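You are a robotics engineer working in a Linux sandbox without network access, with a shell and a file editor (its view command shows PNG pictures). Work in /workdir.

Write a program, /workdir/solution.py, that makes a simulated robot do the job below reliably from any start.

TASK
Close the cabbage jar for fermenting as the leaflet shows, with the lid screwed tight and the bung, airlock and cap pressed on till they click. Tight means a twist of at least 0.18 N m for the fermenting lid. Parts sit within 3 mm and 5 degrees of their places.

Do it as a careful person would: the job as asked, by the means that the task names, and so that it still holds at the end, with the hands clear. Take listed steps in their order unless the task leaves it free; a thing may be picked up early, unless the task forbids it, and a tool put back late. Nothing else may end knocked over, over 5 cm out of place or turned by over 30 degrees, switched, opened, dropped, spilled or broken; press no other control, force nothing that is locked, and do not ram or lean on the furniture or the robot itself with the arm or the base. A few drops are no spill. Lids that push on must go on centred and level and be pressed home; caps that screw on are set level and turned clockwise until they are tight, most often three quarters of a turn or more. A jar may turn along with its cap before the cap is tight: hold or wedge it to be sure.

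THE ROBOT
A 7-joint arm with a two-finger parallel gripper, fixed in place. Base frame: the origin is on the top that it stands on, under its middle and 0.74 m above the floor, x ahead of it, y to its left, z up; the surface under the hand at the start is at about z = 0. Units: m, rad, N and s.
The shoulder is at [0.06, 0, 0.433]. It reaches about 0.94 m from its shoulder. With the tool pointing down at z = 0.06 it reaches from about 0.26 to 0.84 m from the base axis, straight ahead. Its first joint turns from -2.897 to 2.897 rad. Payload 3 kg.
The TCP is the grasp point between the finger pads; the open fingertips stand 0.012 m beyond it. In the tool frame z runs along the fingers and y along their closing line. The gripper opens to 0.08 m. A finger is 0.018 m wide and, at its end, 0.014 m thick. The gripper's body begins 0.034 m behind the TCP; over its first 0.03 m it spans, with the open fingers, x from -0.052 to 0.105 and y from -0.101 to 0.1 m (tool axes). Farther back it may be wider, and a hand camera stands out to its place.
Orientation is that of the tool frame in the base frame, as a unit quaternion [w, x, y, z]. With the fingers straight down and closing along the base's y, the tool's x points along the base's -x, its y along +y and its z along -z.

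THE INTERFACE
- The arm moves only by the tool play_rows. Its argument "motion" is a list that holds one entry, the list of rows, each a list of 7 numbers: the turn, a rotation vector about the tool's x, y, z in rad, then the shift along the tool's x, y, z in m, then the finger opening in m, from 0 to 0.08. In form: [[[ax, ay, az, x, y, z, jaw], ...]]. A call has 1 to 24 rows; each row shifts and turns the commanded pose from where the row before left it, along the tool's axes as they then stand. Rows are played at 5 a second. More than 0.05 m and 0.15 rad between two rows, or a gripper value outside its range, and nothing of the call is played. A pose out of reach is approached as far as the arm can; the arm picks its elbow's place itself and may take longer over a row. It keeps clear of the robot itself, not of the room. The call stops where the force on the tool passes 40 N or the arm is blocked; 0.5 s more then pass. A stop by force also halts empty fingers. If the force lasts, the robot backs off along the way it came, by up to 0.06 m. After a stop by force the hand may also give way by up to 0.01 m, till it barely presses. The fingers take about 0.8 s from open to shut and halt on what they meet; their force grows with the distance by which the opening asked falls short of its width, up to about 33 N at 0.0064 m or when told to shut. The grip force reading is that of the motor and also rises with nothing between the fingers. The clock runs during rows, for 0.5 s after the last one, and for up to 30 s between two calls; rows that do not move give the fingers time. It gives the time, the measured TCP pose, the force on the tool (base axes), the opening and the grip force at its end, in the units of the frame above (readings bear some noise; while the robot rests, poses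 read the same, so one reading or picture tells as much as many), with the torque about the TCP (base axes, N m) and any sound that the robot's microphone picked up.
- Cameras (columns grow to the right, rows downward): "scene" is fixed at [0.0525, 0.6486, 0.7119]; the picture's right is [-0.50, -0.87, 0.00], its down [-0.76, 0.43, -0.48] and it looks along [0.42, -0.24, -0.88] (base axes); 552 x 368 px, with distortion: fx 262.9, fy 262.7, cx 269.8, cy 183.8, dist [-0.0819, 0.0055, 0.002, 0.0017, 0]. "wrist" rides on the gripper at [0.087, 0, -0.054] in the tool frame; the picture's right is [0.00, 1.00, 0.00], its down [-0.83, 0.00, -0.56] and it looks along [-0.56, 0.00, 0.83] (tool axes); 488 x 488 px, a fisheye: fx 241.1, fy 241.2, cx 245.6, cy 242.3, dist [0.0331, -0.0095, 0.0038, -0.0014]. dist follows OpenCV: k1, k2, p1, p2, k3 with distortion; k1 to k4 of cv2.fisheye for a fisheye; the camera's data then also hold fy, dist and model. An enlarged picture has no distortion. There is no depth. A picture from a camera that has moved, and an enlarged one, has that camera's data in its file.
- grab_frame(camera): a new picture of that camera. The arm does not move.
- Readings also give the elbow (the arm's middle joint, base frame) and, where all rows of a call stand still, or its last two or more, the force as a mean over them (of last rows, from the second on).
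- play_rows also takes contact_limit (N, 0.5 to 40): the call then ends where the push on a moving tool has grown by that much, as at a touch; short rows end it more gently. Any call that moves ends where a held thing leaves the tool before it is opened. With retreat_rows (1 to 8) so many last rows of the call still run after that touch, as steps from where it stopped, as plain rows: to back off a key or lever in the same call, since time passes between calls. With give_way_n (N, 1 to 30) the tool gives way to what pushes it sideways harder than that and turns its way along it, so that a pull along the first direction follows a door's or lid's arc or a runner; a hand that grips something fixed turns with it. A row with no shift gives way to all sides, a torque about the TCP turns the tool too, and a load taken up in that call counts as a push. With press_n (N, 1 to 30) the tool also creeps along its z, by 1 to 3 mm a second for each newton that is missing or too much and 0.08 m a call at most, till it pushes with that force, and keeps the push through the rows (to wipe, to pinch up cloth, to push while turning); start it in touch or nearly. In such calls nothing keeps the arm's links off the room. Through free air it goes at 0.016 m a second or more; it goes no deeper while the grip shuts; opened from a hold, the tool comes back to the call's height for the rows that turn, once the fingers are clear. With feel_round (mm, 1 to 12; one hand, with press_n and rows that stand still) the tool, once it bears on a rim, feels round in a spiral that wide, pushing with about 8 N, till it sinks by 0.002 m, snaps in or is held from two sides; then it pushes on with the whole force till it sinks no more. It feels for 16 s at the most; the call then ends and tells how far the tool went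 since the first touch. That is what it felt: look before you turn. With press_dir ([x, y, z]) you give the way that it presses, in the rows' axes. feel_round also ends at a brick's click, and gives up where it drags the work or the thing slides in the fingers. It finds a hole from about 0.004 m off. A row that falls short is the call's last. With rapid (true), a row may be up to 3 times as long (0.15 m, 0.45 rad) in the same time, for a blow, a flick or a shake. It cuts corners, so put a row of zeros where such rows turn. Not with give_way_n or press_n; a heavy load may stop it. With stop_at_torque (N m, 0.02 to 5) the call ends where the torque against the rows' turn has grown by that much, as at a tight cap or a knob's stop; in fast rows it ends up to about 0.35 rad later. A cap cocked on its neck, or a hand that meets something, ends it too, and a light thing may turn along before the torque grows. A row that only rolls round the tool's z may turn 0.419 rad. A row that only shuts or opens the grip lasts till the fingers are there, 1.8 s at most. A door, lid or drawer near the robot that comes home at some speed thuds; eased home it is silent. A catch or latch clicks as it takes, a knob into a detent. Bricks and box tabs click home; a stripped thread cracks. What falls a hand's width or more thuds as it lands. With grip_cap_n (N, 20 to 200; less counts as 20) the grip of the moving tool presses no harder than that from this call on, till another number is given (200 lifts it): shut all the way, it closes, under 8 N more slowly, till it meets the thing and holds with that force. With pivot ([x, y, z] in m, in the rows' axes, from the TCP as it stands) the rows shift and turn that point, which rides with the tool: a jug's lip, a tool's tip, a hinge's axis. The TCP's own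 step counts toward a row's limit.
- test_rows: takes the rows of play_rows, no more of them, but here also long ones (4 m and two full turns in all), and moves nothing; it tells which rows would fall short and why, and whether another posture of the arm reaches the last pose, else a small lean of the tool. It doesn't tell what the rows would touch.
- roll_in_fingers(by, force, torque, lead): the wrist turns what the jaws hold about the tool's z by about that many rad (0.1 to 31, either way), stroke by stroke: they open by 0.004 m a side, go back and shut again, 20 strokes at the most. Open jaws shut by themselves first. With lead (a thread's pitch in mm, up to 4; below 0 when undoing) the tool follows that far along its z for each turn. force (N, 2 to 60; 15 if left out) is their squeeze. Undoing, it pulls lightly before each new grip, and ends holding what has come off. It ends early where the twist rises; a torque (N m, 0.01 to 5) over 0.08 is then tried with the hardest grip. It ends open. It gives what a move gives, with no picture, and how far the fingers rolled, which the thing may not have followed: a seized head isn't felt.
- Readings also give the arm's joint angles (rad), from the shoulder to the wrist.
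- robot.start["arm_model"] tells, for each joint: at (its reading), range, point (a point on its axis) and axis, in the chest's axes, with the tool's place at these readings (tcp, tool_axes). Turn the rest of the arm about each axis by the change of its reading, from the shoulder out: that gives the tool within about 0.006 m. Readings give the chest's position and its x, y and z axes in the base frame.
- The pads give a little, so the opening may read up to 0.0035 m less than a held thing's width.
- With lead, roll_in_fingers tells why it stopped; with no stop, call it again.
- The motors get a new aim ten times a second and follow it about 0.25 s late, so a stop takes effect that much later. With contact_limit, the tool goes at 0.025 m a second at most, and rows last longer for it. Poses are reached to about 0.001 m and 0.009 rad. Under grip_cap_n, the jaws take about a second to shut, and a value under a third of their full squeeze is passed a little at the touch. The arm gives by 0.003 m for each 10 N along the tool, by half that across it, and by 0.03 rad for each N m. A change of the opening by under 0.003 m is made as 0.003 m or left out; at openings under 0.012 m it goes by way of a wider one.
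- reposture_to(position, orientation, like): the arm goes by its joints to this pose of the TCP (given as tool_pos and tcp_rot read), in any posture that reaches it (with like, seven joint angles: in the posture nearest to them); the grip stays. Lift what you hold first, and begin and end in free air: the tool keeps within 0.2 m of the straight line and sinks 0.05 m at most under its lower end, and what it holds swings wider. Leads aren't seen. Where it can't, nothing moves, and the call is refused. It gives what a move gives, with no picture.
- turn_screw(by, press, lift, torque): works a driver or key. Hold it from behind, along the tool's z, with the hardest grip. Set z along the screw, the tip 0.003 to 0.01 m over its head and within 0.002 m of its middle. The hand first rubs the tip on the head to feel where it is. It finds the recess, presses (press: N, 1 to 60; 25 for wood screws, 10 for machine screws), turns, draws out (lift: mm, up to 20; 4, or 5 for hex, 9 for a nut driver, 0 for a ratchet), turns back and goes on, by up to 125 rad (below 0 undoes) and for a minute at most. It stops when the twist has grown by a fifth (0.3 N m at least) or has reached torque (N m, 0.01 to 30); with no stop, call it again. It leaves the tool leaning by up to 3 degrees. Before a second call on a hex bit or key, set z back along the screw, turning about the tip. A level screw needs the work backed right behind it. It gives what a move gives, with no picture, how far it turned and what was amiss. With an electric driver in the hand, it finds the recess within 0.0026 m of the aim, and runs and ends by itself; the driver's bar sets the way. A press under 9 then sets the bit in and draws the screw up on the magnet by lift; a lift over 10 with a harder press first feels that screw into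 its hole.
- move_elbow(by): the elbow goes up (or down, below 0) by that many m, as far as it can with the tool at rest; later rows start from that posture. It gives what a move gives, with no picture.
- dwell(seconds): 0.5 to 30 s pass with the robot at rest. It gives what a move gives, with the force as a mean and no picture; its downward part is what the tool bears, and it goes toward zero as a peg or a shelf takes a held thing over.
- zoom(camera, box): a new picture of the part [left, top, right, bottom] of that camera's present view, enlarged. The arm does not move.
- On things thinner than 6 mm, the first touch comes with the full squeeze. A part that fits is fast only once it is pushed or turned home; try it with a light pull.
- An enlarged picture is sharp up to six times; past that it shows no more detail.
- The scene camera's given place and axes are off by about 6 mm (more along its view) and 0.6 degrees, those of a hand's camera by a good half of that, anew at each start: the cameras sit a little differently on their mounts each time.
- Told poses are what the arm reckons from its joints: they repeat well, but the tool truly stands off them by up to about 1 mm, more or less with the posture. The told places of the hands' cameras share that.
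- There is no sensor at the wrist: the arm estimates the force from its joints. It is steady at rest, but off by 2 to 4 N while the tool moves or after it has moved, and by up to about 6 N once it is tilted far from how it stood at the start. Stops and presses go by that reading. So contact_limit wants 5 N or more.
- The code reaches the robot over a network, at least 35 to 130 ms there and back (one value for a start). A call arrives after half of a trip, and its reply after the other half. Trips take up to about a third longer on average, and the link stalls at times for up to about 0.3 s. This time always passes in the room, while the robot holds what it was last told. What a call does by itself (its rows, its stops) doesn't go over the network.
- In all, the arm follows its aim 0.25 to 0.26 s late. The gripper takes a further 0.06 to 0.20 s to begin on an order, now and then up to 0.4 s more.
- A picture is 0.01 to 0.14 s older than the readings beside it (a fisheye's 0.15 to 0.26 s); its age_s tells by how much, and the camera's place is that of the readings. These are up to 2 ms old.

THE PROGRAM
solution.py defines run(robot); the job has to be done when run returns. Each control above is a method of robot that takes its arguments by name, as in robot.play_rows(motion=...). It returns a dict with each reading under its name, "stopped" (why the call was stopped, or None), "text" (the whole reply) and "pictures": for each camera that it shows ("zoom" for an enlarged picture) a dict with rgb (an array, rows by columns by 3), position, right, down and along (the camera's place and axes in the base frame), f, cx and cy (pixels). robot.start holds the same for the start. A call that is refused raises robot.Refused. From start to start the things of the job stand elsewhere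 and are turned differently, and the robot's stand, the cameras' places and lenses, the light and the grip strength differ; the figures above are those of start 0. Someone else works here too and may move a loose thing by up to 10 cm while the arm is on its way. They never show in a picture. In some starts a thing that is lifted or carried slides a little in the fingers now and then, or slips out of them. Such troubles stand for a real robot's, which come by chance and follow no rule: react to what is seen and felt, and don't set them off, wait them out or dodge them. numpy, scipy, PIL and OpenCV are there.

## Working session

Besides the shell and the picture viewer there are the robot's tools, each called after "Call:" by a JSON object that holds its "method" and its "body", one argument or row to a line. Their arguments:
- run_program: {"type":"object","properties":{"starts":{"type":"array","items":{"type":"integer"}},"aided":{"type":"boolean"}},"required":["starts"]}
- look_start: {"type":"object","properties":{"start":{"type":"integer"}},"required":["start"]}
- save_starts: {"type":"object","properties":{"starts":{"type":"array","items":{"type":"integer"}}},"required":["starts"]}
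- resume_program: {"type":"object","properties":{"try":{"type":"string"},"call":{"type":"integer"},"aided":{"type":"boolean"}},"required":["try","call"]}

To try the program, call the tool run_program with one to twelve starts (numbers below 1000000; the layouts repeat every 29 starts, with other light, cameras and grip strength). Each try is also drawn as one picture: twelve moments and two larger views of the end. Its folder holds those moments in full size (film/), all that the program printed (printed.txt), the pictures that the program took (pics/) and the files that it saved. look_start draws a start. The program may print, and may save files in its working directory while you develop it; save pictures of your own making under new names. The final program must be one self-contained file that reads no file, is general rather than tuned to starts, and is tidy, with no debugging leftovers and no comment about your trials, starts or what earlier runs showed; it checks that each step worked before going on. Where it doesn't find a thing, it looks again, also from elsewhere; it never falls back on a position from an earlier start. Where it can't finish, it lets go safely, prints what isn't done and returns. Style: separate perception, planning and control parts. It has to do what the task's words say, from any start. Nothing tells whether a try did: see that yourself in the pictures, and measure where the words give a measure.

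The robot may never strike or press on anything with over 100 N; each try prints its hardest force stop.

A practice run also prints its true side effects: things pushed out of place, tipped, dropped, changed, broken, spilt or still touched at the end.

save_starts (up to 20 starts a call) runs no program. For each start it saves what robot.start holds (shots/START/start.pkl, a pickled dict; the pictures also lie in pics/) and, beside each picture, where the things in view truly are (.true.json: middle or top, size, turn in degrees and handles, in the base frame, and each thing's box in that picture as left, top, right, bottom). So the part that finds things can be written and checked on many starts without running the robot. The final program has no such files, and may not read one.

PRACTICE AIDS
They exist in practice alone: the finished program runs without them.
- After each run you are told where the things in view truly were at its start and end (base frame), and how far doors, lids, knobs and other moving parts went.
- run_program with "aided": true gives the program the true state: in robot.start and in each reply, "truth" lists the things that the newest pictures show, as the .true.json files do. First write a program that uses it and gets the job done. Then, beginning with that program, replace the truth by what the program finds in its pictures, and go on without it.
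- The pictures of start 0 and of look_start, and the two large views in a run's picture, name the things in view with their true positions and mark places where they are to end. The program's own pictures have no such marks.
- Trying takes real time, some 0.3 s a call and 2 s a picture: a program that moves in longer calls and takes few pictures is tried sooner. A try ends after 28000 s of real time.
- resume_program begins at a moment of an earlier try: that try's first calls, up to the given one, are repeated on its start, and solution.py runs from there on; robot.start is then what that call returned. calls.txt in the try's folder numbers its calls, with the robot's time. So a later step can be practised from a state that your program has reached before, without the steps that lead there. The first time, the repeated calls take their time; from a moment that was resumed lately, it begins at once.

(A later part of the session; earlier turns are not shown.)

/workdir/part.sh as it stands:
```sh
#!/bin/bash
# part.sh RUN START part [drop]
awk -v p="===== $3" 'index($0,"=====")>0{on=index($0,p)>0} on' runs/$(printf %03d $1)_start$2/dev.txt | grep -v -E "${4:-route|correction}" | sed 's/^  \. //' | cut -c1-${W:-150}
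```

Call:
{"method": "run_program", "body": {
  "starts": [1003,1016,1021,1034,1047]
}}

```text
start 1003: the program ran to its end; ended at 646 s after 379 calls; force stops 0; side effects: none; picture: runs/100_start1003/film.png
truly, at the start (base frame, m): follower disc middle [0.544, 0.316, 0.025], turned -130.0 degrees; stoneware weight middle [0.637, 0.032, 0.02], turned 115.0 degrees; rim seal middle [0.793, 0.282, 0.006], turned -11.0 degrees; airlock bell middle [0.223, -0.004, 0.016], turned 7.0 degrees; fermenting lid middle [0.787, 0.143, 0.021], turned -110.0 degrees; rubber bung middle [0.423, 0.299, 0.011], turned -115.0 degrees; airlock middle [0.419, 0.238, 0.017], turned -51.0 degrees; airlock cap middle [0.33, 0.06, 0.008], turned -24.0 degrees
truly, at the end (base frame, m): follower disc middle [0.51, 0.095, 0.119], turned 79.0 degrees; stoneware weight middle [0.509, 0.095, 0.119], turned -12.0 degrees; airlock bell middle [0.51, 0.096, 0.217], turned 21.0 degrees; fermenting lid middle [0.51, 0.095, 0.151], turned -167.0 degrees; rubber bung middle [0.51, 0.095, 0.173], turned 108.0 degrees; airlock middle [0.51, 0.095, 0.206], turned 14.0 degrees; airlock cap middle [0.51, 0.095, 0.242], turned -118.0 degrees; cabbage jar middle [0.51, 0.095, 0.079], turned 175.0 degrees; leaflet middle [0.572, -0.149, 0.133], turned -177.0 degrees
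The jar is closed.

start 1016: the program ran to its end; ended at 768 s after 439 calls; force stops 0; side effects: none; picture: runs/100_start1016/film.png
truly, at the start (base frame, m): follower disc middle [0.574, 0.28, 0.025], turned 26.0 degrees; stoneware weight middle [0.655, 0.339, 0.02], turned -40.0 degrees; rim seal middle [0.563, 0.649, 0.006], turned 128.0 degrees; airlock bell middle [0.184, 0.086, 0.016], turned -177.0 degrees; fermenting lid middle [0.281, 0.399, 0.021], turned -9.0 degrees; rubber bung middle [0.323, 0.112, 0.011], turned -111.0 degrees; airlock middle [0.37, 0.134, 0.017], turned -107.0 degrees; airlock cap middle [0.38, 0.015, 0.008], turned 13.0 degrees
truly, at the end (base frame, m): stoneware weight middle [0.435, 0.215, 0.119], turned 47.0 degrees; airlock bell middle [0.436, 0.216, 0.217], turned -6.0 degrees; fermenting lid middle [0.435, 0.216, 0.151], turned 165.0 degrees; rubber bung middle [0.435, 0.216, 0.173], turned 172.0 degrees; airlock middle [0.435, 0.216, 0.206], turned -106.0 degrees; airlock cap middle [0.436, 0.216, 0.243], turned -3.0 degrees; cabbage jar middle [0.435, 0.216, 0.079], turned -139.0 degrees; leaflet middle [0.708, 0.081, 0.133], turned -145.0 degrees
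rim seal: the arm cannot reach down to the rim seal
lid: it slipped out of the fingers
airlock: it slipped out of the fingers
The jar is closed.

start 1021: the program ran to its end; ended at 660 s after 402 calls; force stops 0; side effects: none; picture: runs/100_start1021/film.png
truly, at the start (base frame, m): follower disc middle [0.277, 0.093, 0.025], turned -166.0 degrees; stoneware weight middle [0.724, 0.429, 0.02], turned 8.0 degrees; rim seal middle [0.338, 0.264, 0.006], turned -27.0 degrees; airlock bell middle [0.384, -0.088, 0.016], turned 14.0 degrees; fermenting lid middle [0.686, 0.155, 0.021], turned 141.0 degrees; rubber bung middle [0.336, -0.136, 0.011], turned -130.0 degrees; airlock middle [0.431, -0.149, 0.017], turned 141.0 degrees; airlock cap middle [0.083, -0.338, 0.008], turned -56.0 degrees; leaflet middle [0.618, -0.206, 0.133], turned -135.0 degrees; cabbage jar middle [0.4, 0.039, 0.079], turned -135.0 degrees
truly, at the end (base frame, m): follower disc middle [0.4, 0.039, 0.119], turned -171.0 degrees; stoneware weight middle [0.399, 0.039, 0.119], turned 153.0 degrees; airlock bell middle [0.4, 0.04, 0.218], turned -22.0 degrees; fermenting lid middle [0.4, 0.039, 0.151], turned 8.0 degrees; rubber bung middle [0.4, 0.039, 0.173], turned -178.0 degrees; airlock middle [0.4, 0.039, 0.207], turned 9.0 degrees; airlock cap middle [0.401, 0.039, 0.243], turned 64.0 degrees; cabbage jar middle [0.4, 0.039, 0.079], turned -140.0 degrees; leaflet middle [0.618, -0.206, 0.133], turned -135.0 degrees
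The jar is closed.

start 1034: the program ran to its end; ended at 768 s after 472 calls; force stops 0; side effects: none; picture: runs/100_start1034/film.png
truly, at the start (base frame, m): follower disc middle [0.252, 0.162, 0.025], turned -16.0 degrees; stoneware weight middle [0.306, 0.336, 0.02], turned 130.0 degrees; rim seal middle [0.358, 0.111, 0.006], turned -36.0 degrees; airlock bell middle [0.43, -0.055, 0.016], turned -44.0 degrees; fermenting lid middle [0.56, 0.218, 0.021], turned -171.0 degrees; rubber bung middle [0.202, -0.117, 0.011], turned 105.0 degrees; airlock middle [-0.001, -0.393, 0.017], turned 117.0 degrees; airlock cap middle [0.298, -0.163, 0.008], turned -101.0 degrees; leaflet middle [0.589, -0.217, 0.133], turned -141.0 degrees; cabbage jar middle [0.329, -0.032, 0.079], turned -135.0 degrees
truly, at the end (base frame, m): airlock bell middle [0.332, -0.032, 0.218], turned 0.0 degrees; fermenting lid middle [0.329, -0.032, 0.151], turned -2.0 degrees; rubber bung middle [0.329, -0.032, 0.174], turned 175.0 degrees; airlock middle [0.33, -0.032, 0.207], turned -15.0 degrees; airlock cap middle [0.332, -0.033, 0.243], turned 49.0 degrees; cabbage jar middle [0.329, -0.032, 0.079], turned -140.0 degrees; leaflet middle [0.589, -0.217, 0.133], turned -141.0 degrees
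The jar is closed.

start 1047: the program ran to its end; ended at 716 s after 422 calls; force stops 0; side effects: none; picture: runs/100_start1047/film.png
truly, at the start (base frame, m): follower disc middle [0.516, 0.321, 0.025], turned -12.0 degrees; stoneware weight middle [0.636, 0.538, 0.02], turned -75.0 degrees; rim seal middle [0.747, 0.467, 0.006], turned 130.0 degrees; airlock bell middle [0.179, 0.021, 0.016], turned 24.0 degrees; fermenting lid middle [0.68, 0.297, 0.021], turned -121.0 degrees; rubber bung middle [0.423, 0.209, 0.011], turned 56.0 degrees; airlock middle [0.409, -0.021, 0.017], turned -139.0 degrees; airlock cap middle [0.308, -0.189, 0.008], turned -15.0 degrees; cabbage jar middle [0.506, 0.145, 0.079], turned -135.0 degrees; leaflet middle [0.738, -0.029, 0.133], turned -128.0 degrees
truly, at the end (base frame, m): follower disc middle [0.506, 0.145, 0.119], turned 97.0 degrees; stoneware weight middle [0.506, 0.146, 0.119], turned 70.0 degrees; airlock bell middle [0.506, 0.145, 0.217], turned 159.0 degrees; fermenting lid middle [0.506, 0.145, 0.151], turned -61.0 degrees; rubber bung middle [0.506, 0.145, 0.173], turned -156.0 degrees; airlock middle [0.506, 0.145, 0.206], turned 4.0 degrees; airlock cap middle [0.506, 0.145, 0.243], turned -45.0 degrees; cabbage jar middle [0.506, 0.145, 0.079], turned -140.0 degrees; leaflet middle [0.738, -0.029, 0.133], turned -128.0 degrees
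lid: it slipped out of the fingers
The jar is closed.
```

```bash
cd /workdir; ls; W=170 ./part.sh 100 1034 bung zzz | head -80
```

```text
__pycache__
body.py
build.sh
ck.py
collect.py
colstat.py
data.py
dev.py
dev.txt
devnote.py
devrun.py
dv.py
e1.py
e2.py
e3.py
e4.py
e5.py
e5b.py
e6.py
e6b.py
e7.py
e7b.py
e8.py
e8b.py
ed.py
ev.py
kin0.py
lg.py
lib0.py
meas.py
meas2.py
meas3.py
mkmeta.py
n.sh
part.sh
pics
prof.py
res.py
runs
sh.py
sh2.py
shots
show.py
solution.py
src
start0
stops.py
strip.py
t1.py
t10.py
t11.py
t12.py
t13.py
t14.py
t15.py
t16.py
t17.py
t18.py
t19.py
t2.py
t20.py
t21.py
t22.py
t23.py
t24.py
t25.py
t26.py
t27.py
t28.py
t29.py
t3.py
t30.py
t31.py
t32.py
t33.py
t34.py
t35.py
t36.py
t37.py
t38.py
t4.py
t40.py
t41.py
t42.py
t43.py
t44.py
t45.py
t46.py
t47.py
t48.py
t49.py
t5.py
t50.py
t51.py
t52.py
t53.py
t54.py
t55.py
t56.py
t57.py
t58.py
t59.py
t6.py
t60.py
t61.py
t62.py
t63.py
t64.py
t65.py
t66.py
t67.py
t68.py
t69.py
t7.py
t70.py
t71.py
t72.py
t73.py
t74.py
t75.py
t76.py
t77.py
t8.py
t80.py
t81.py
t82.py
t83.py
t84.py
t85.py
t86.py
t87.py
t9.py
tmp
tools.py
top.py
tr.py
tr2.py
tr3.py
tr4.py
x1.py
x10.py
x11.py
x12.py
x2.py
x20.py
x21.py
x22.py
x23.py
x24.py
x3.py
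x4.py
x5.py
x6.py
x7.py
x8.py
x9.py
xs.py
232 ===== bung
232 route [cost 4.33 goal [ 201. -118.   28.] yaw 105 tilt 49 tw 0.0 REGRIP q [-0.9 -0.3 -0.1  2.7  0.2  1.6  0.2]] (-1, -1)
241 close look bung <e0.92 c1.00 s1.00> 0.0<e0.92 c1.00 s1.00> 3.1<e0.40 c0.74 s1.00>
241 correction 0.001429 0 0.01373
245 gripped bung 0.0223 4.4 [0.0009 0.0002 -0.0008]
246 route [cost 0.42 goal [488. 245.  28.] yaw -150 tilt 48 tw 0.0 direct q [ 0.5  0.6 -0.   1.5 -0.   2.  -0. ]] (-2, -3)
257 route [cost 1.91 goal [489. 245.  27.] yaw -150 tilt 11 tw 0.0 direct q [ 0.5  0.1 -0.   2.2 -0.   1.1 -0. ]] (-1, -1)
265 close look bung <e0.89 c0.96 s1.00> 0.0<e0.89 c0.96 s1.00> 1.1<e0.34 c0.75 s1.00> 1.1<e0.34 c0.76 s1.00> 1.6<e0.37 c0.69 s1.00> 1.6<e0.39 c0.69 s1.00>
265 correction 0.001445 0 0.05
269 gripped bung 0.0224 4.2 [0.0002 0.0003 0.0008]
270 route [cost 1.06 goal [329. -32. 189.] yaw 120 tilt 11 tw -1.8 direct q [ 0.2 -0.6 -0.4  2.8 -0.1  1.   1. ]] (-3, -4)
277 in hand bung <e0.78 c0.74 s0.89> shift [0.05 0.2 0.68] turn [0.02 0.11 0]
281 at mouth [0.35 0 11.82] 0.002933
284 pressed 10 [0.41 -0.03 0.12] [-3.1, 0.6, 6.7] False
286 eased [0.41 -0.13 1.42] [-1.3, -0.8, 0.2]
286 lowered [0.34 -0.1 1.42] [-1.3, -0.8, 0.2] False
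289 in hand bung <e0.65 c0.56 s0.91> shift [0.43 0.07 -0.12] turn [-0.14 0.27 -0.03]
289 light 0.0246 7 [-1.3, -0.8, 0.2] False
290 turned -0.2025 [-0.06 0.26 1.49] [-0.9, -0.1, 0.6] 6.2 False
291 turned -0.4022 [0.04 0.02 1.49] [-0.5, -0.3, 0.2] 6.3 False
292 turned -0.6019 [0.25 0.36 1.19] [-2.7, 0.0, 0.7] 6.2 False
293 turned -0.8016 [0.37 0.08 1.09] [-1.0, -0.4, 0.1] 5.3 True
294 route [cost 0.87 goal [329. -32. 343.] yaw -90 tilt 0 tw 0.0 direct q [ 0.3 -0.9 -0.5  3.  -0.4  1.  -1.4]] (-1, -1)
299 route [cost 0.87 goal [329. -32. 343.] yaw 90 tilt 0 tw 0.0 direct q [ 0.3 -0.9 -0.5  3.  -0.4  1.   1.8]] (-1, -1)
302 on jar bung <e0.86 c0.99 s1.00> (-0.1 -0.1 0.3 | 0.8 -0.9 57.3)
```

```bash
cd /workdir; wc -l src/*; cat src/50_job.py
```

```text
   118 src/00_head.py
   269 src/10_things.py
   331 src/20_see.py
   396 src/21_find.py
   142 src/30_kin.py
   425 src/31_plan.py
   190 src/40_arm.py
   511 src/50_job.py
  2382 total


@dataclass
class Load:
    """What the fingers hold."""
    part: Part
    hold: Pose      # the tool's pose in the part's frame
    origin: Route   # by which it was taken
    width: float    # the opening as it read when the grip was taken


class Handler:
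    """Moves the hand about, finds loose parts, picks them up and puts them down."""

    def __init__(self, robot):
        self.arm, self.world = Arm(robot), World()
        self.eyes = Eyes(self.arm)
        self.planner = Planner(Kinematics(robot.start), self.world)
        self.route = None
        self.load = None

    def enter(self, routes):
        """Goes over to the first route that the robot confirms, and returns that route."""
        refused = []
        for route in routes:
            traits = np.r_[route.path[-1], route.twist]
            if all(abs(traits - other).max() > 0.25 for other in refused):
                if self.cross_to(route):
                    return route
                refused.append(traits)
                if len(refused) == 10:
                    break
        raise NoWay("the hand finds no clear way")

    def cross_to(self, route):
        """Goes from the present route to the upper stretch of another. A load goes no higher than it has to.
        Returns whether the hand got there, and can follow the rest of the route."""
        points, stations = hand_points(round(self.arm.opening, 2)), (-1, -1)
        if self.load:
            points = np.r_[points, load_points(self.load.part, self.load.hold)]
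            stations = self.planner.crossing(self.route, route, points) if self.route else stations
        note("route", route, stations)
        self.leave(stations[0])
        hops = self.planner.transit(self.arm.joints, route.path[stations[1]], points)
        if not hops or not all(self.arm.jump(*hop) for hop in hops):
            return False
        return not route.lead.any() or self.arm.can_follow(route.stations()[stations[1] - 1::-1])

    def descend(self, route):
        self.route = route
        if not self.load:
            self.arm.jaw = route.opening
        self.arm.move(route.near + 0.15 * route.rise)
        self.arm.move(route.near, step=0.012)

    def lift(self):
        """Goes back up the last stretch of the present route. A part that sticks on the jar is left there."""
        here, route, load = self.arm.pose, self.route, self.load
        below_near = route.near.p[2] - here.p[2]
        if load and here.p[2] > 0.1 and below_near > 0.006:
            self.arm.move(here + 0.006 * Z, step=0.002)
            if self.arm.pull > 9:
                self.arm.move(here, step=0.002)
                self.let_go(route.opening)
                raise Trouble(f"the {load.part.name} sticks on the jar")
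        if below_near > 0.002:
            self.arm.move(here + route.lead * below_near / route.lead[2], step=0.015)

    def leave(self, station=-1):
        """Goes back up the present route, from wherever on it the hand is, to its top or another station."""
        if self.route:
            self.lift()
            self.arm.move(Pose(self.route.stations()[station].p, self.arm.pose.R), within=0.1)
            self.route = None

    def wanted(self):
        return [part for part in PARTS
                if part not in self.world.fitted and not (self.load and self.load.part is part)]

    def look_from(self, routes):
        """A wide view from the best of some outlooks, as a list; empty if none can be reached."""
        try:
            self.enter(routes)
        except NoWay:
            return []
        return [self.eyes.wide()]

    def seek(self, part):
        """The pose of a loose part; if that is not known, looks from more and more places."""
        azimuth = bearing(self.world.last_seen.get(part, self.world.holder).p - self.planner.kinematics.foot)
        outlooks = [(0, 0.42, False), (0, 0.42, True), (0.5, 0.6, False), (-0.5, 0.6, False)]
        outlooks += [(swing, 0.42, inward) for swing in (0.7, -0.7, 1.4, -1.4, -2.1) for inward in (True, False)]
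        views = []
        for swing, radius, inward in outlooks:
            if part not in self.world.loose:
                views = views[-1:] + self.look_from(self.planner.over_table(azimuth + swing, radius, inward))
                self.world.study(views, self.wanted())
        if part not in self.world.loose:
            raise Trouble(f"the {part.name} is nowhere to be seen")
        return self.world.loose[part]

    def take(self, part):
        """Picks a part up. Returns False if the hand finds no clear way to it."""
        for _ in range(6):
            pose = self.seek(part)
            routes = itertools.chain(self.planner.to_part(part, pose), self.planner.to_cornered(part, pose))
            try:
                route = self.enter(routes)
            except NoWay:
                return False
            if self.world.study([self.eyes.wide()], self.wanted()):
                continue
            self.descend(route)
            seen = self.world.look_again(self.eyes.close(part.middle(pose), part.shape.size / 2 + 0.03), part)
            if seen:
                hold = pose.inverse() @ route.goal
                shift, angle = route.goal.gap(seen @ hold)
                note("correction", shift, angle, route.gap)
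                if shift + 0.1 * angle < min(0.008, 0.001 + route.gap / 2):
                    self.route = replace(route, goal=seen @ hold)
                    self.close_on(part, seen)
                    del self.world.loose[part]
                    self.lift()
                    return True
        raise Trouble(f"the {part.name} is never where it was last seen")

    def close_on(self, part, pose):
        """Goes down the last stretch of the present route and shuts the fingers on a part."""
        route = self.route
        self.arm.move(route.goal + 0.6 * route.lead, step=0.012)
        if any(self.arm.feel(route.goal + share * route.lead, 9) for share in (0.15, 0)):
            raise Trouble(f"the hand touched something on its way to the {part.name}")
        if self.arm.pose.gap(route.goal)[0] > 0.005:
            raise Trouble(f"the arm cannot reach down to the {part.name}")
        self.arm.grip(part.squeeze)
        note("gripped", part.name, self.arm.opening, self.arm.reading["grasp_force"], self.arm.pose.p - route.goal.p)
        least = 0.001 if part.shows_skirt(pose) else part.width - (0.007 if part is BUNG else 0.0045)
        if not least < self.arm.opening < route.opening - 0.003:
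            raise Trouble(f"the fingers shut to {1000 * self.arm.opening:.0f} mm, which is not the {part.name}")
        self.load = Load(part, pose.inverse() @ route.goal @ Pose(-Y * route.aside), route, self.arm.opening)

    def see_hold(self, gripped=True):
        """How the part sits between the fingers now, or None if it does not show there."""
        part, hold = self.load.part, self.load.hold
        view = self.eyes.close(part.middle(self.arm.pose @ hold.inverse()), part.shape.size / 2 + 0.025)
        return find_in_hand(view, part, hold, gripped)

    def check_hold(self):
        hold = self.see_hold()
        if hold is None:
            raise Trouble(f"the {self.load.part.name} does not show between the fingers")
        self.load.hold = hold

    def still_holds(self):
        """A slip that the robot told of is checked by eye: a lightly held part can set off a false alarm."""
        return (self.load and self.arm.opening > self.load.width - 0.002
                and (not self.arm.slipped or self.see_hold()))

    def let_go(self, opening):
        self.arm.grip(opening)
        self.load = None

    def set_down(self, goal, opening):
        """Feels its way down the last stretch to the table, and lets the part go there."""
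        part = self.load.part
        if not self.arm.feel(goal + 0.004 * Z, 6):
            self.arm.feel(goal + 0.0005 * -Z, 6, step=0.001)
        self.world.loose[part] = self.world.last_seen[part] = settled(part, goal @ self.load.hold.inverse())
        self.let_go(opening)

    def turn_over(self):
        """Swings an upturned part round on the spot, so that it tips on to its foot."""
        part, hold = self.load.part, self.load.hold
        swing, retreat, route = self.planner.turning_over(part, hold, self.arm.joints) or (None,) * 3
        if not route or not self.arm.can_follow((swing + retreat + route.stations())[1::2]):
            raise NoWay(f"there is no room to turn the {part.name} over")
        note("turning over", route)
        self.arm.sweep(swing)
        self.set_down(swing[-1].at_height(best_release(part, hold).height), route.opening)
        self.route = route
        self.arm.sweep(retreat)

    def put_down(self):
        """Sets the held part down where it is easy to take again, or else where it came from."""
        load = self.load
        try:
            if turns_over(load.part, load.hold):
                self.turn_over()
            else:
                self.descend(self.enter(self.planner.to_table(load.part, load.hold, load.origin.opening)))
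        except NoWay:
            self.planner.mishaps.append(load.origin.goal)
            self.descend(self.enter([load.origin]))
        if self.load:
            self.set_down(self.route.goal, self.route.opening)
        self.leave()


# ======================================================================================
# The job
# ======================================================================================

class Job(Handler):
    """Builds the jar up part by part."""

    ATTEMPTS = 10
    NUDGES = [0.00055 * np.sqrt(k) * heading(2.4 * k) for k in range(10)]

    def survey(self):
        """Finds the jar, sets the hand camera right on its holder, and looks over the table."""
        foot, views = self.planner.kinematics.foot, [self.eyes.first["wrist"]]
        fit = find_holder(views[0]) or find_holder(self.eyes.first["scene"])
        azimuth = bearing(self.arm.pose.p - foot)
        for stop in sorted(np.arange(-2.1, 2.2, 0.6), key=lambda angle: abs(angle - azimuth)):
            if not fit:
                fit = best([find_holder(view) for view in self.look_from(self.planner.over_table(stop, 0.42))], 0)
        if not fit:
            raise Trouble("the jar is nowhere to be seen")
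        self.world.holder = fit.pose
        azimuth = bearing(fit.pose.p - foot)
        for swing, radius in ((0.9, 0.42), (0.4, 0.55), (-1.5, 0.38), (-0.85, 0.42), (-0.2, 0.42)):
            views += self.look_from(self.planner.over_table(azimuth + swing, radius))
        fit = best([find_holder(view) for view in views[-2:]], 0) or fit
        self.world.holder = fit.pose
        for _ in range(2):
            close = self.jar_views((1, 0, -1), self.world.holder.p + 0.04 * Z, 0.13)
            holder = calibrate(self.world.holder, close, views)
            if holder:
                self.world.holder = holder
                self.world.see_neck(close[::2])
                note("holder", holder, self.eyes.cameras["wrist"].error)
                self.world.study(views, PARTS)
                return
        raise Trouble("the views of the jar's holder do not agree")

    def jar_views(self, sides, point, radius):
        views = []
        for side in sides:
            self.enter(self.planner.over_jar(side))
            views.append(self.eyes.close(point, radius))
        return views

    def fetch(self, part):
        """Picks a part up in a grip that fits the jar. If other parts hem it in, they are moved away first."""
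        for _ in range(8):
            if self.take(part):
                if self.load.origin.direct:
                    return
            elif not any(self.take(other) for other in self.world.neighbours(part)):
                self.world.forget(part)
                raise NoWay("the hand finds no clear way to it")
            self.put_down()
        raise Trouble(f"there is no grip on the {part.name} that fits the jar")

    def insert(self, part):
        """Lowers the held part on to its seat; where it sticks, tries again a little to the side.
        The bung goes in more easily at some turns than at others, so it is also turned between tries."""
        try:
            route = self.enter(self.planner.to_jar(part, self.load.hold))
        except NoWay:
            self.planner.rule_out(part, self.load.hold)
            raise
        seated = route.goal @ self.load.hold.inverse()
        self.descend(route)
        self.arm.clicked = False
        for nudge, swing in zip(self.NUDGES, itertools.cycle((0.0, np.pi / 4 * (part is BUNG)))):
            self.check_hold()
            self.route = replace(route, goal=(seated + nudge) @ self.load.hold)
            if self.lower(part, seated.turned(Z * swing) + nudge):
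                self.world.fitted[part] = seated
                return
            self.lift()
        raise Trouble(f"the {part.name} does not go on")

    def lower(self, part, pose):
        """Brings the held part down to a pose, slowly enough not to jolt the jar. Returns whether it got there.

        The bung first finds its hole in the soft grip, and is then gripped hard and pressed in.
        """
        hold, above = self.load.hold, part.mouth - pose.p[2]
        goal = pose @ hold
        self.arm.move(goal + Z * (above + 0.011))
        if self.arm.pose.gap(goal)[1] < 0.012:
            goal = Pose(pose.p, self.arm.pose.R @ hold.R.T) @ hold
        for gap in (0.008, 0.005, 0.0025):
            self.arm.move(goal + Z * (above + gap))
        note("at mouth", (self.arm.pose.p - goal.p) * 1000, (self.arm.pose @ hold.inverse()).lean)

        def arrived():
            note("lowered", (self.arm.pose.p - goal.p) * 1000, self.arm.reading["wrist_force"], self.arm.clicked)
            return self.arm.clicked or self.arm.pose.p[2] - goal.p[2] < part.play

        if part is BUNG:
            self.arm.feel(goal + Z * (above - 0.003), 10, step=0.0005)
            self.push_bung(goal.p[2] + 0.0008)
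            return arrived()
        for _ in range(2):
            self.arm.feel(goal, 6, step=0.001)
            if arrived():
                if part in (DISC, WEIGHT, BELL):
                    self.arm.settle(goal.at_height(self.arm.pose.p[2]))
                return True
        return False

    def take_fitted(self, part):
        """Takes a new grip from above on a part that is on the jar."""
        pose = self.world.fitted[part]
        self.descend(self.enter(self.planner.to_fitted(part, pose)))
        self.close_on(part, pose)

    def turned(self):
        """How far the hand has turned clockwise from the goal of its route."""
        middle = self.route.twist / 2
        return middle + wrap(bearing(self.route.goal.R[:, 0]) - bearing(self.arm.pose.R[:, 0]) - middle)

    def arc(self, angle, step, rise=0.0, pitch=0.0):
        """Poses about the held part's axis, from the present turn of the hand to the given one.
        They begin higher by rise, and sink by pitch for each full turn."""
        start, goal = self.turned(), self.route.goal.at_height(self.arm.pose.p[2] + rise)
        return [goal.turned(-Z * stop, (goal @ self.load.hold.inverse()).p) + Z * pitch * (start - stop) / (2 * np.pi)
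                for stop in np.linspace(start, angle, 2 + int(abs(angle - start) / step))[1:]]

    def even_hold(self):
        """The present hold, as it would be had the part not slid in the fingers."""
        return Pose(Z * grip_height(self.load.part, slant_of(self.load.hold)), self.load.hold.R)

    def grip_again(self, squeeze):
        """Opens the fingers, turns back to where the twist began, and shuts them evenly on the part."""
        load = self.load
        self.arm.grip(load.part.width + 0.016)
        self.arm.sweep(self.arc(0.0, 0.14, rise=0.003))
        seen = self.see_hold(gripped=False)
        if seen is None:
            raise Trouble(f"the {load.part.name} does not show on the jar")
        load.hold = self.even_hold()
        self.route.goal = Pose(self.arm.pose @ seen.inverse().p, self.route.goal.R @ load.hold.R.T) @ load.hold
        self.arm.settle(self.route.goal)
        note("settled", self.route.goal.local(self.arm.pose.p) * 1000)
        self.arm.grip(squeeze)
        note("gripped again", self.route.goal.local(self.arm.pose.p) * 1000, self.arm.opening, self.arm.reading["grasp_force"], self.arm.reading["wrist_force"])
        if abs(self.arm.opening - load.part.width) > 0.0045:
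            raise Trouble(f"the fingers missed the {load.part.name}")

    def screw_tight(self):
        """Turns the lid until the torque stops it, and stops it again as soon as it is turned on."""
        was_hard, stopped, total = False, "", 0.0
        while total < 16:
            slid = self.load.hold.gap(self.even_hold())[0] > 0.0025
            if slid or self.turned() > self.route.twist - 0.2 or (stopped and not was_hard):
                self.grip_again(LID.squeeze)
            start, (step, torque) = self.turned(), (0.04, 0.5) if was_hard else (0.1, 0.4)
            rise = np.clip(-(self.arm.pull + 3) * self.arm.GIVE / 2, -0.001, 0.001)
            end = min(start + 23.5 * step, self.route.twist)
            stopped = self.arm.twist(self.arc(end, step, rise, THREAD_PITCH), torque)
            angle, height = self.turned() - start, (self.arm.pose @ self.load.hold.inverse()).p[2] - LID.seat
            note("twist", angle, stopped[:40], height * 1000, self.arm.reading["torque"], self.arm.reading["wrist_force"], self.arm.opening)
            if "torque" in stopped and was_hard and angle < 0.35:
                if height > 0.003:
                    raise Trouble("the lid jams before it is down")
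                return
            was_hard, total = "torque" in stopped, total + max(angle, 0.3)
        raise Trouble("the lid turns without getting tight")

    def press(self, forces, floor=0.0):
        """Presses with each force in turn, until there is a click, the hand is down at floor, or it skids aside."""
        start = self.arm.pose.p
        for force in forces:
            self.arm.press(force)
            note("pressed", force, (self.arm.pose.p - self.route.goal.p) * 1000, self.arm.reading["wrist_force"], self.arm.clicked)
            if self.arm.clicked or self.arm.pose.p[2] < floor or norm(flat(self.arm.pose.p - start)) > 0.0025:
                break
        self.arm.ease_off()
        note("eased", (self.arm.pose.p - self.route.goal.p) * 1000, self.arm.reading["wrist_force"])

    def push_bung(self, floor=0.0):
        """Grips the bung hard and slides it down its hole, with too little force to jolt the jar."""
        self.arm.grip(0.0)
        if not self.arm.clicked:
            self.press((10, 15, 20, 20), floor)

    def press_home(self, part):
        if part is BUNG and not self.arm.clicked:
            self.turn_to_click(part)
        if not self.arm.clicked:
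            self.press((10, 15, 20, 25, 30))
        if not self.arm.clicked:
            raise Trouble(f"the {part.name} does not click")

    def loosen(self, squeeze):
        """Eases the grip without letting go, and centres the twist on the part as it stands."""
        self.arm.grip(squeeze)
        self.check_hold()
        foot = self.load.hold.inverse().p
        self.route.goal += flat(self.arm.pose @ foot - self.route.goal @ foot)

    def turn_to_click(self, part):
        """Turns a part in its seat. The grip is light, so that its snap does not jolt what lies in the jar."""
        for take_hold in (self.loosen, self.grip_again, self.grip_again):
            take_hold(part.width - 0.0018)
            note("light", self.arm.opening, self.arm.reading["grasp_force"], self.arm.reading["wrist_force"], self.arm.clicked)
            start, end = self.turned(), self.route.twist
            for angle in np.linspace(start, end, 2 + int(abs(end - start) / 0.21))[1:]:
                if not self.arm.clicked:
                    self.arm.sweep(self.arc(angle, 0.11))
                    note("turned", angle, (self.arm.pose.p - self.route.goal.p) * 1000, self.arm.reading["wrist_force"], self.arm.reading["grasp_force"], self.arm.clicked)
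            if self.arm.clicked:
                return
        self.grip_again(0.0)

    def inspect(self, part):
        """Looks at the jar from two sides, and notes whether and where it carries the part."""
        self.world.fitted.pop(part, None)
        seat = self.world.seat(part)
        views = self.jar_views((1, -1), part.middle(seat), part.shape.size / 2 + 0.035)
        if part in (DISC, WEIGHT):
            self.world.see_neck(views)
        pose = find_on_jar(views, part, seat)
        if pose:
            self.world.fitted[part] = pose.at_height(max(pose.p[2], part.seat))

    def set_right(self, part):
        """Takes hold of a part that is on the jar already, and brings it to its seat if it is not there."""
        pose, seat, centred = self.world.fitted[part], self.world.seat(part), self.world.centred(part)
        self.take_fitted(part)
        if part in (DISC, WEIGHT) and pose.p[2] < seat.p[2] + part.play:
            self.arm.settle(self.route.goal + flat(seat.p - pose.p))
        elif not centred:
            del self.world.fitted[part]
            self.insert(part)
        elif part is BUNG:
            self.push_bung()

    def put_on(self, part):
        """One attempt at a step of the leaflet."""
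        if part in self.world.fitted:
            self.set_right(part)
        else:
            self.fetch(part)
            self.insert(part)
            if part is AIRLOCK and not self.arm.clicked:
                self.let_go(part.width + part.ease)
                self.take_fitted(part)
        if part is LID:
            self.screw_tight()
        elif part in SNAP_FITS:
            self.press_home(part)
        self.let_go(part.width + part.ease)
        self.inspect(part)
        if not self.is_home(part):
            raise Trouble(f"the {part.name} does not sit right on the jar")

    def is_home(self, part):
        return part in self.world.fitted and (self.arm.clicked if part in SNAP_FITS else self.world.seated(part))

    def clear_hand(self):
        """Gets the hand empty and up after a mishap."""
        part = self.load and self.load.part
        if part not in self.world.fitted and self.still_holds():
            self.put_down()
            self.world.study([self.eyes.wide()], [part])
        else:
            if part:
                self.world.last_seen[part] = Pose(self.arm.pose.p)
            self.let_go(max(self.arm.jaw, self.route.opening if self.route else 0.08))
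            self.leave()

    def recover(self, part):
        """Notes where a mishap came, clears the hand, and finds out if the part is on the jar."""
        at_jar = norm(flat(self.arm.pose.p - self.world.holder.p)) < 0.1
        if self.route:
            self.planner.mishaps.append(self.route.goal)
        self.clear_hand()
        if at_jar and part not in self.world.loose:
            self.inspect(part)

    def complete(self, part):
        self.arm.clicked = False
        for attempt in range(self.ATTEMPTS):
            self.world.leeway = 0.0002 * attempt
            try:
                if attempt:
                    self.recover(part)
                if part is LID or not self.is_home(part):
                    self.put_on(part)
                return
            except Trouble as trouble:
                print(f"{part.name}: {trouble}")
        raise Trouble(f"the {part.name} could not be put on")

    def give_up(self):
        """Leaves the hand empty and clear of everything, as far as that can be done."""
        for _ in range(2):
            try:
                self.clear_hand()
                return
            except Trouble as trouble:
                print(f"While letting go: {trouble}")


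def run(robot):
    job, todo = Job(robot), list(PARTS)
    try:
        job.survey()
        while todo:
            note("=====", todo[0].name)
            job.complete(todo[0])
            todo.pop(0)
        print("The jar is closed.")
    except Trouble as trouble:
        print(f"Stopped: {trouble}. Not done: {', '.join(part.name for part in todo)}.")
        job.give_up()
```

```bash
cd /workdir; W=170 ./part.sh 100 1034 airlock zzz | head -60; W=170 ./part.sh 100 1034 bell zzz | head -40;  W=170 ./part.sh 100 1034 cap zzz | head -40; ls runs/100_start1034; tail -40 runs/100_start1034/printed.txt
```

```text
302 ===== airlock
302 route [cost 1.29 goal [   9. -409.   18.] yaw 120 tilt 46 tw 0.0 direct q [-1.3  0.2 -0.2  2.  -0.3  1.6 -0.4]] (-1, -1)
311 close look airlock <e0.94 c0.33 s1.00> 1.6<e0.94 c0.33 s1.00> 1.6<e0.94 c0.33 s1.00>
311 correction 0.001756 0.04889 0.05
315 gripped airlock 0.0337 21.7 [0.0004 -0.0004 0.0004]
316 route [cost 0.43 goal [330. -33. 226.] yaw -15 tilt -44 tw 0.0 direct q [-0.2 -0.3  0.   2.5  0.1  1.7 -3.1]] (-2, -3)
324 in hand airlock <e0.82 c0.56 s0.98> shift [0.18 0.36 -0.08] turn [-0.22 0.01 0.21]
328 at mouth [0.84 -0.14 19.29] 0.001782
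329 lowered [0.04 0.66 1.99] [-0.6, -0.8, 1.4] False
330 route [cost 1.46 goal [329. -32. 226.] yaw -0 tilt -11 tw 0.0 direct q [-0.1 -0.5 -0.   2.8 -0.   1.1 -3.2]] (-1, -1)
340 gripped airlock 0.0328 21.3 [-0.0002 -0.0004 0.0005]
341 pressed 10 [0.7 0.12 0.2] [-2.7, 0.3, 8.5] False
342 pressed 15 [1 0.32 -0.2] [-1.8, 0.4, 14.3] False
343 pressed 20 [1.3 0.22 -0.5] [-2.7, 0.8, 19.4] False
344 pressed 25 [1.9 0.32 -2.1] [-4.2, 4.4, 26.2] True
346 eased [1.4 0.22 -1.9] [1.2, 2.7, 0.6]
347 route [cost 0.87 goal [329. -32. 343.] yaw -90 tilt 0 tw 0.0 direct q [ 0.3 -0.9 -0.5  3.  -0.4  1.  -1.4]] (-1, -1)
352 route [cost 0.87 goal [329. -32. 343.] yaw 90 tilt 0 tw 0.0 direct q [ 0.3 -0.9 -0.5  3.  -0.4  1.   1.8]] (-1, -1)
355 on jar airlock <e0.92 c0.64 s1.00> (-0.1 0.4 0.7 | 1.8 -0.2 57.3)
355 ===== bell
355 route [cost 6.83 goal [429. -56.  36.] yaw -45 tilt -23 tw 0.0 REGRIP q [ 0.3 -0.2 -0.5  2.4  0.1  1.2 -2.7]] (-1, -1)
363 close look bell <e0.92 c0.96 s1.00> 0.0<e0.92 c0.96 s1.00> 1.6<e0.44 c0.69 s0.84> 1.6<e0.41 c0.66 s0.87> 3.1<e0.68 c0.88 s1.00>
363 correction 0.0009574 0 0.004858
367 gripped bell 0.0218 21.4 [-0.0001 0.0002 0.0001]
368 route [cost 0.42 goal [489. 245.  36.] yaw 30 tilt -23 tw 0.0 direct q [ 0.5  0.2 -0.   1.9 -0.   1.4 -3.1]] (-2, -3)
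378 route [cost 1.39 goal [489. 245.  34.] yaw 30 tilt -6 tw 0.0 direct q [ 0.5  0.  -0.   2.3 -0.   1.  -3.1]] (-1, -1)
386 close look bell <e0.97 c0.87 s1.00> 0.0<e0.97 c0.87 s1.00> 1.6<e0.47 c0.64 s1.00> 1.6<e0.49 c0.54 s1.00> 1.6<e0.38 c0.69 s1.00> 3.1<e0.64 c0.86 s1.00>
386 correction 0.0008995 0 0.05
390 gripped bell 0.0218 21.7 [-0 -0.0005 -0.0004]
391 route [cost 0.97 goal [331. -32. 260.] yaw -0 tilt -6 tw 0.0 direct q [ 0.4 -0.6 -0.5  2.8 -0.4  1.1 -3. ]] (-2, -3)
398 in hand bell <e0.78 c0.75 s0.85> shift [0.17 0.38 -0.97] turn [-0.29 -0.95 0.03]
402 at mouth [0.29 0.06 22.74] 0.008101
403 lowered [0.09 -0.04 -0.26] [0.2, 1.6, 2.6] False
405 route [cost 0.87 goal [329. -32. 343.] yaw -90 tilt 0 tw 0.0 direct q [ 0.3 -0.9 -0.5  3.  -0.4  1.  -1.4]] (-1, -1)
410 route [cost 0.87 goal [329. -32. 343.] yaw 90 tilt 0 tw 0.0 direct q [ 0.3 -0.9 -0.5  3.  -0.4  1.   1.8]] (-1, -1)
413 on jar bell <e0.70 c0.29 s1.00> (-0.1 0.1 0.1 | 1.1 -0.3 57.3)
413 on jar, wider bell <e0.70 c0.29 s1.00> (-0.1 0.1 0.1 | 1.1 -0.3 57.3)
413 ===== cap
413 route [cost 2.33 goal [ 297. -164.   17.] yaw -150 tilt -11 tw 0.0 direct q [-0.8 -0.3  0.   2.6  0.3  0.7 -1.5]] (-1, -1)
422 close look cap <e0.85 c0.73 s1.00> 0.0<e0.84 c0.73 s1.00> 3.1<e0.60 c0.74 s1.00>
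422 correction 0.00176 0 0.02336
426 gripped cap 0.0388 21.1 [0.0007 -0.0004 0.0001]
427 route [cost 0.63 goal [331. -32. 252.] yaw -0 tilt -11 tw 0.0 direct q [-0.1 -0.5 -0.   2.8 -0.   1.1 -3.2]] (-3, -1)
434 in hand cap <e0.82 c0.46 s0.89> shift [0.72 0.17 -0.42] turn [0.11 -0.34 -0.02]
438 at mouth [0.18 0.22 13.75] 0.002241
439 lowered [0.68 0.42 10.75] [-0.3, -0.5, 1.1] False
440 lowered [0.48 0.32 10.45] [0.0, -0.1, 1.0] False
444 in hand cap <e0.84 c0.48 s0.89> shift [-0.13 0.01 -0.06] turn [0.11 -1.26 -0.02]
448 at mouth [0.36 0.34 13.29] 0.001172
449 lowered [0.26 0.04 10.39] [-0.2, 0.8, 1.6] False
450 lowered [0.46 -0.17 10.19] [-0.3, -0.3, 3.6] False
454 in hand cap <e0.85 c0.48 s0.88> shift [0.0007 -0.0033 -0.0004] turn [0.07 0.02 -0.01]
458 at mouth [-0.38 0.19 13.65] 0.001378
459 lowered [0.12 0.19 1.85] [-0.6, 0.7, 2.8] False
460 pressed 10 [0.84 0.21 1.55] [-1.9, 1.0, 10.0] False
461 pressed 15 [1.14 0.31 0.65] [-3.5, 2.8, 15.9] True
463 eased [0.74 0.21 0.75] [-1.1, 1.5, 0.5]
464 route [cost 0.87 goal [329. -32. 343.] yaw -90 tilt 0 tw 0.0 direct q [ 0.3 -0.9 -0.5  3.  -0.4  1.  -1.4]] (-1, -1)
469 route [cost 0.87 goal [329. -32. 343.] yaw 90 tilt 0 tw 0.0 direct q [ 0.3 -0.9 -0.5  3.  -0.4  1.   1.8]] (-1, -1)
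472 on jar cap <e0.89 c0.77 s1.00> (0.1 -0.4 0.4 | 1.1 0.3 57.3)
The jar is closed.
472 cpu 134.1 MB 544
calls.txt
ckpt_airlock.pkl
ckpt_airlock.pkl.meta
ckpt_bell.pkl
ckpt_bell.pkl.meta
ckpt_bung.pkl
ckpt_bung.pkl.meta
ckpt_cap.pkl
ckpt_cap.pkl.meta
ckpt_disc.pkl
ckpt_disc.pkl.meta
ckpt_lid.pkl
ckpt_lid.pkl.meta
ckpt_seal.pkl
ckpt_seal.pkl.meta
ckpt_weight.pkl
ckpt_weight.pkl.meta
dev.txt
film
film.png
log.pkl
pics
printed.txt
solution.py
The jar is closed.
```

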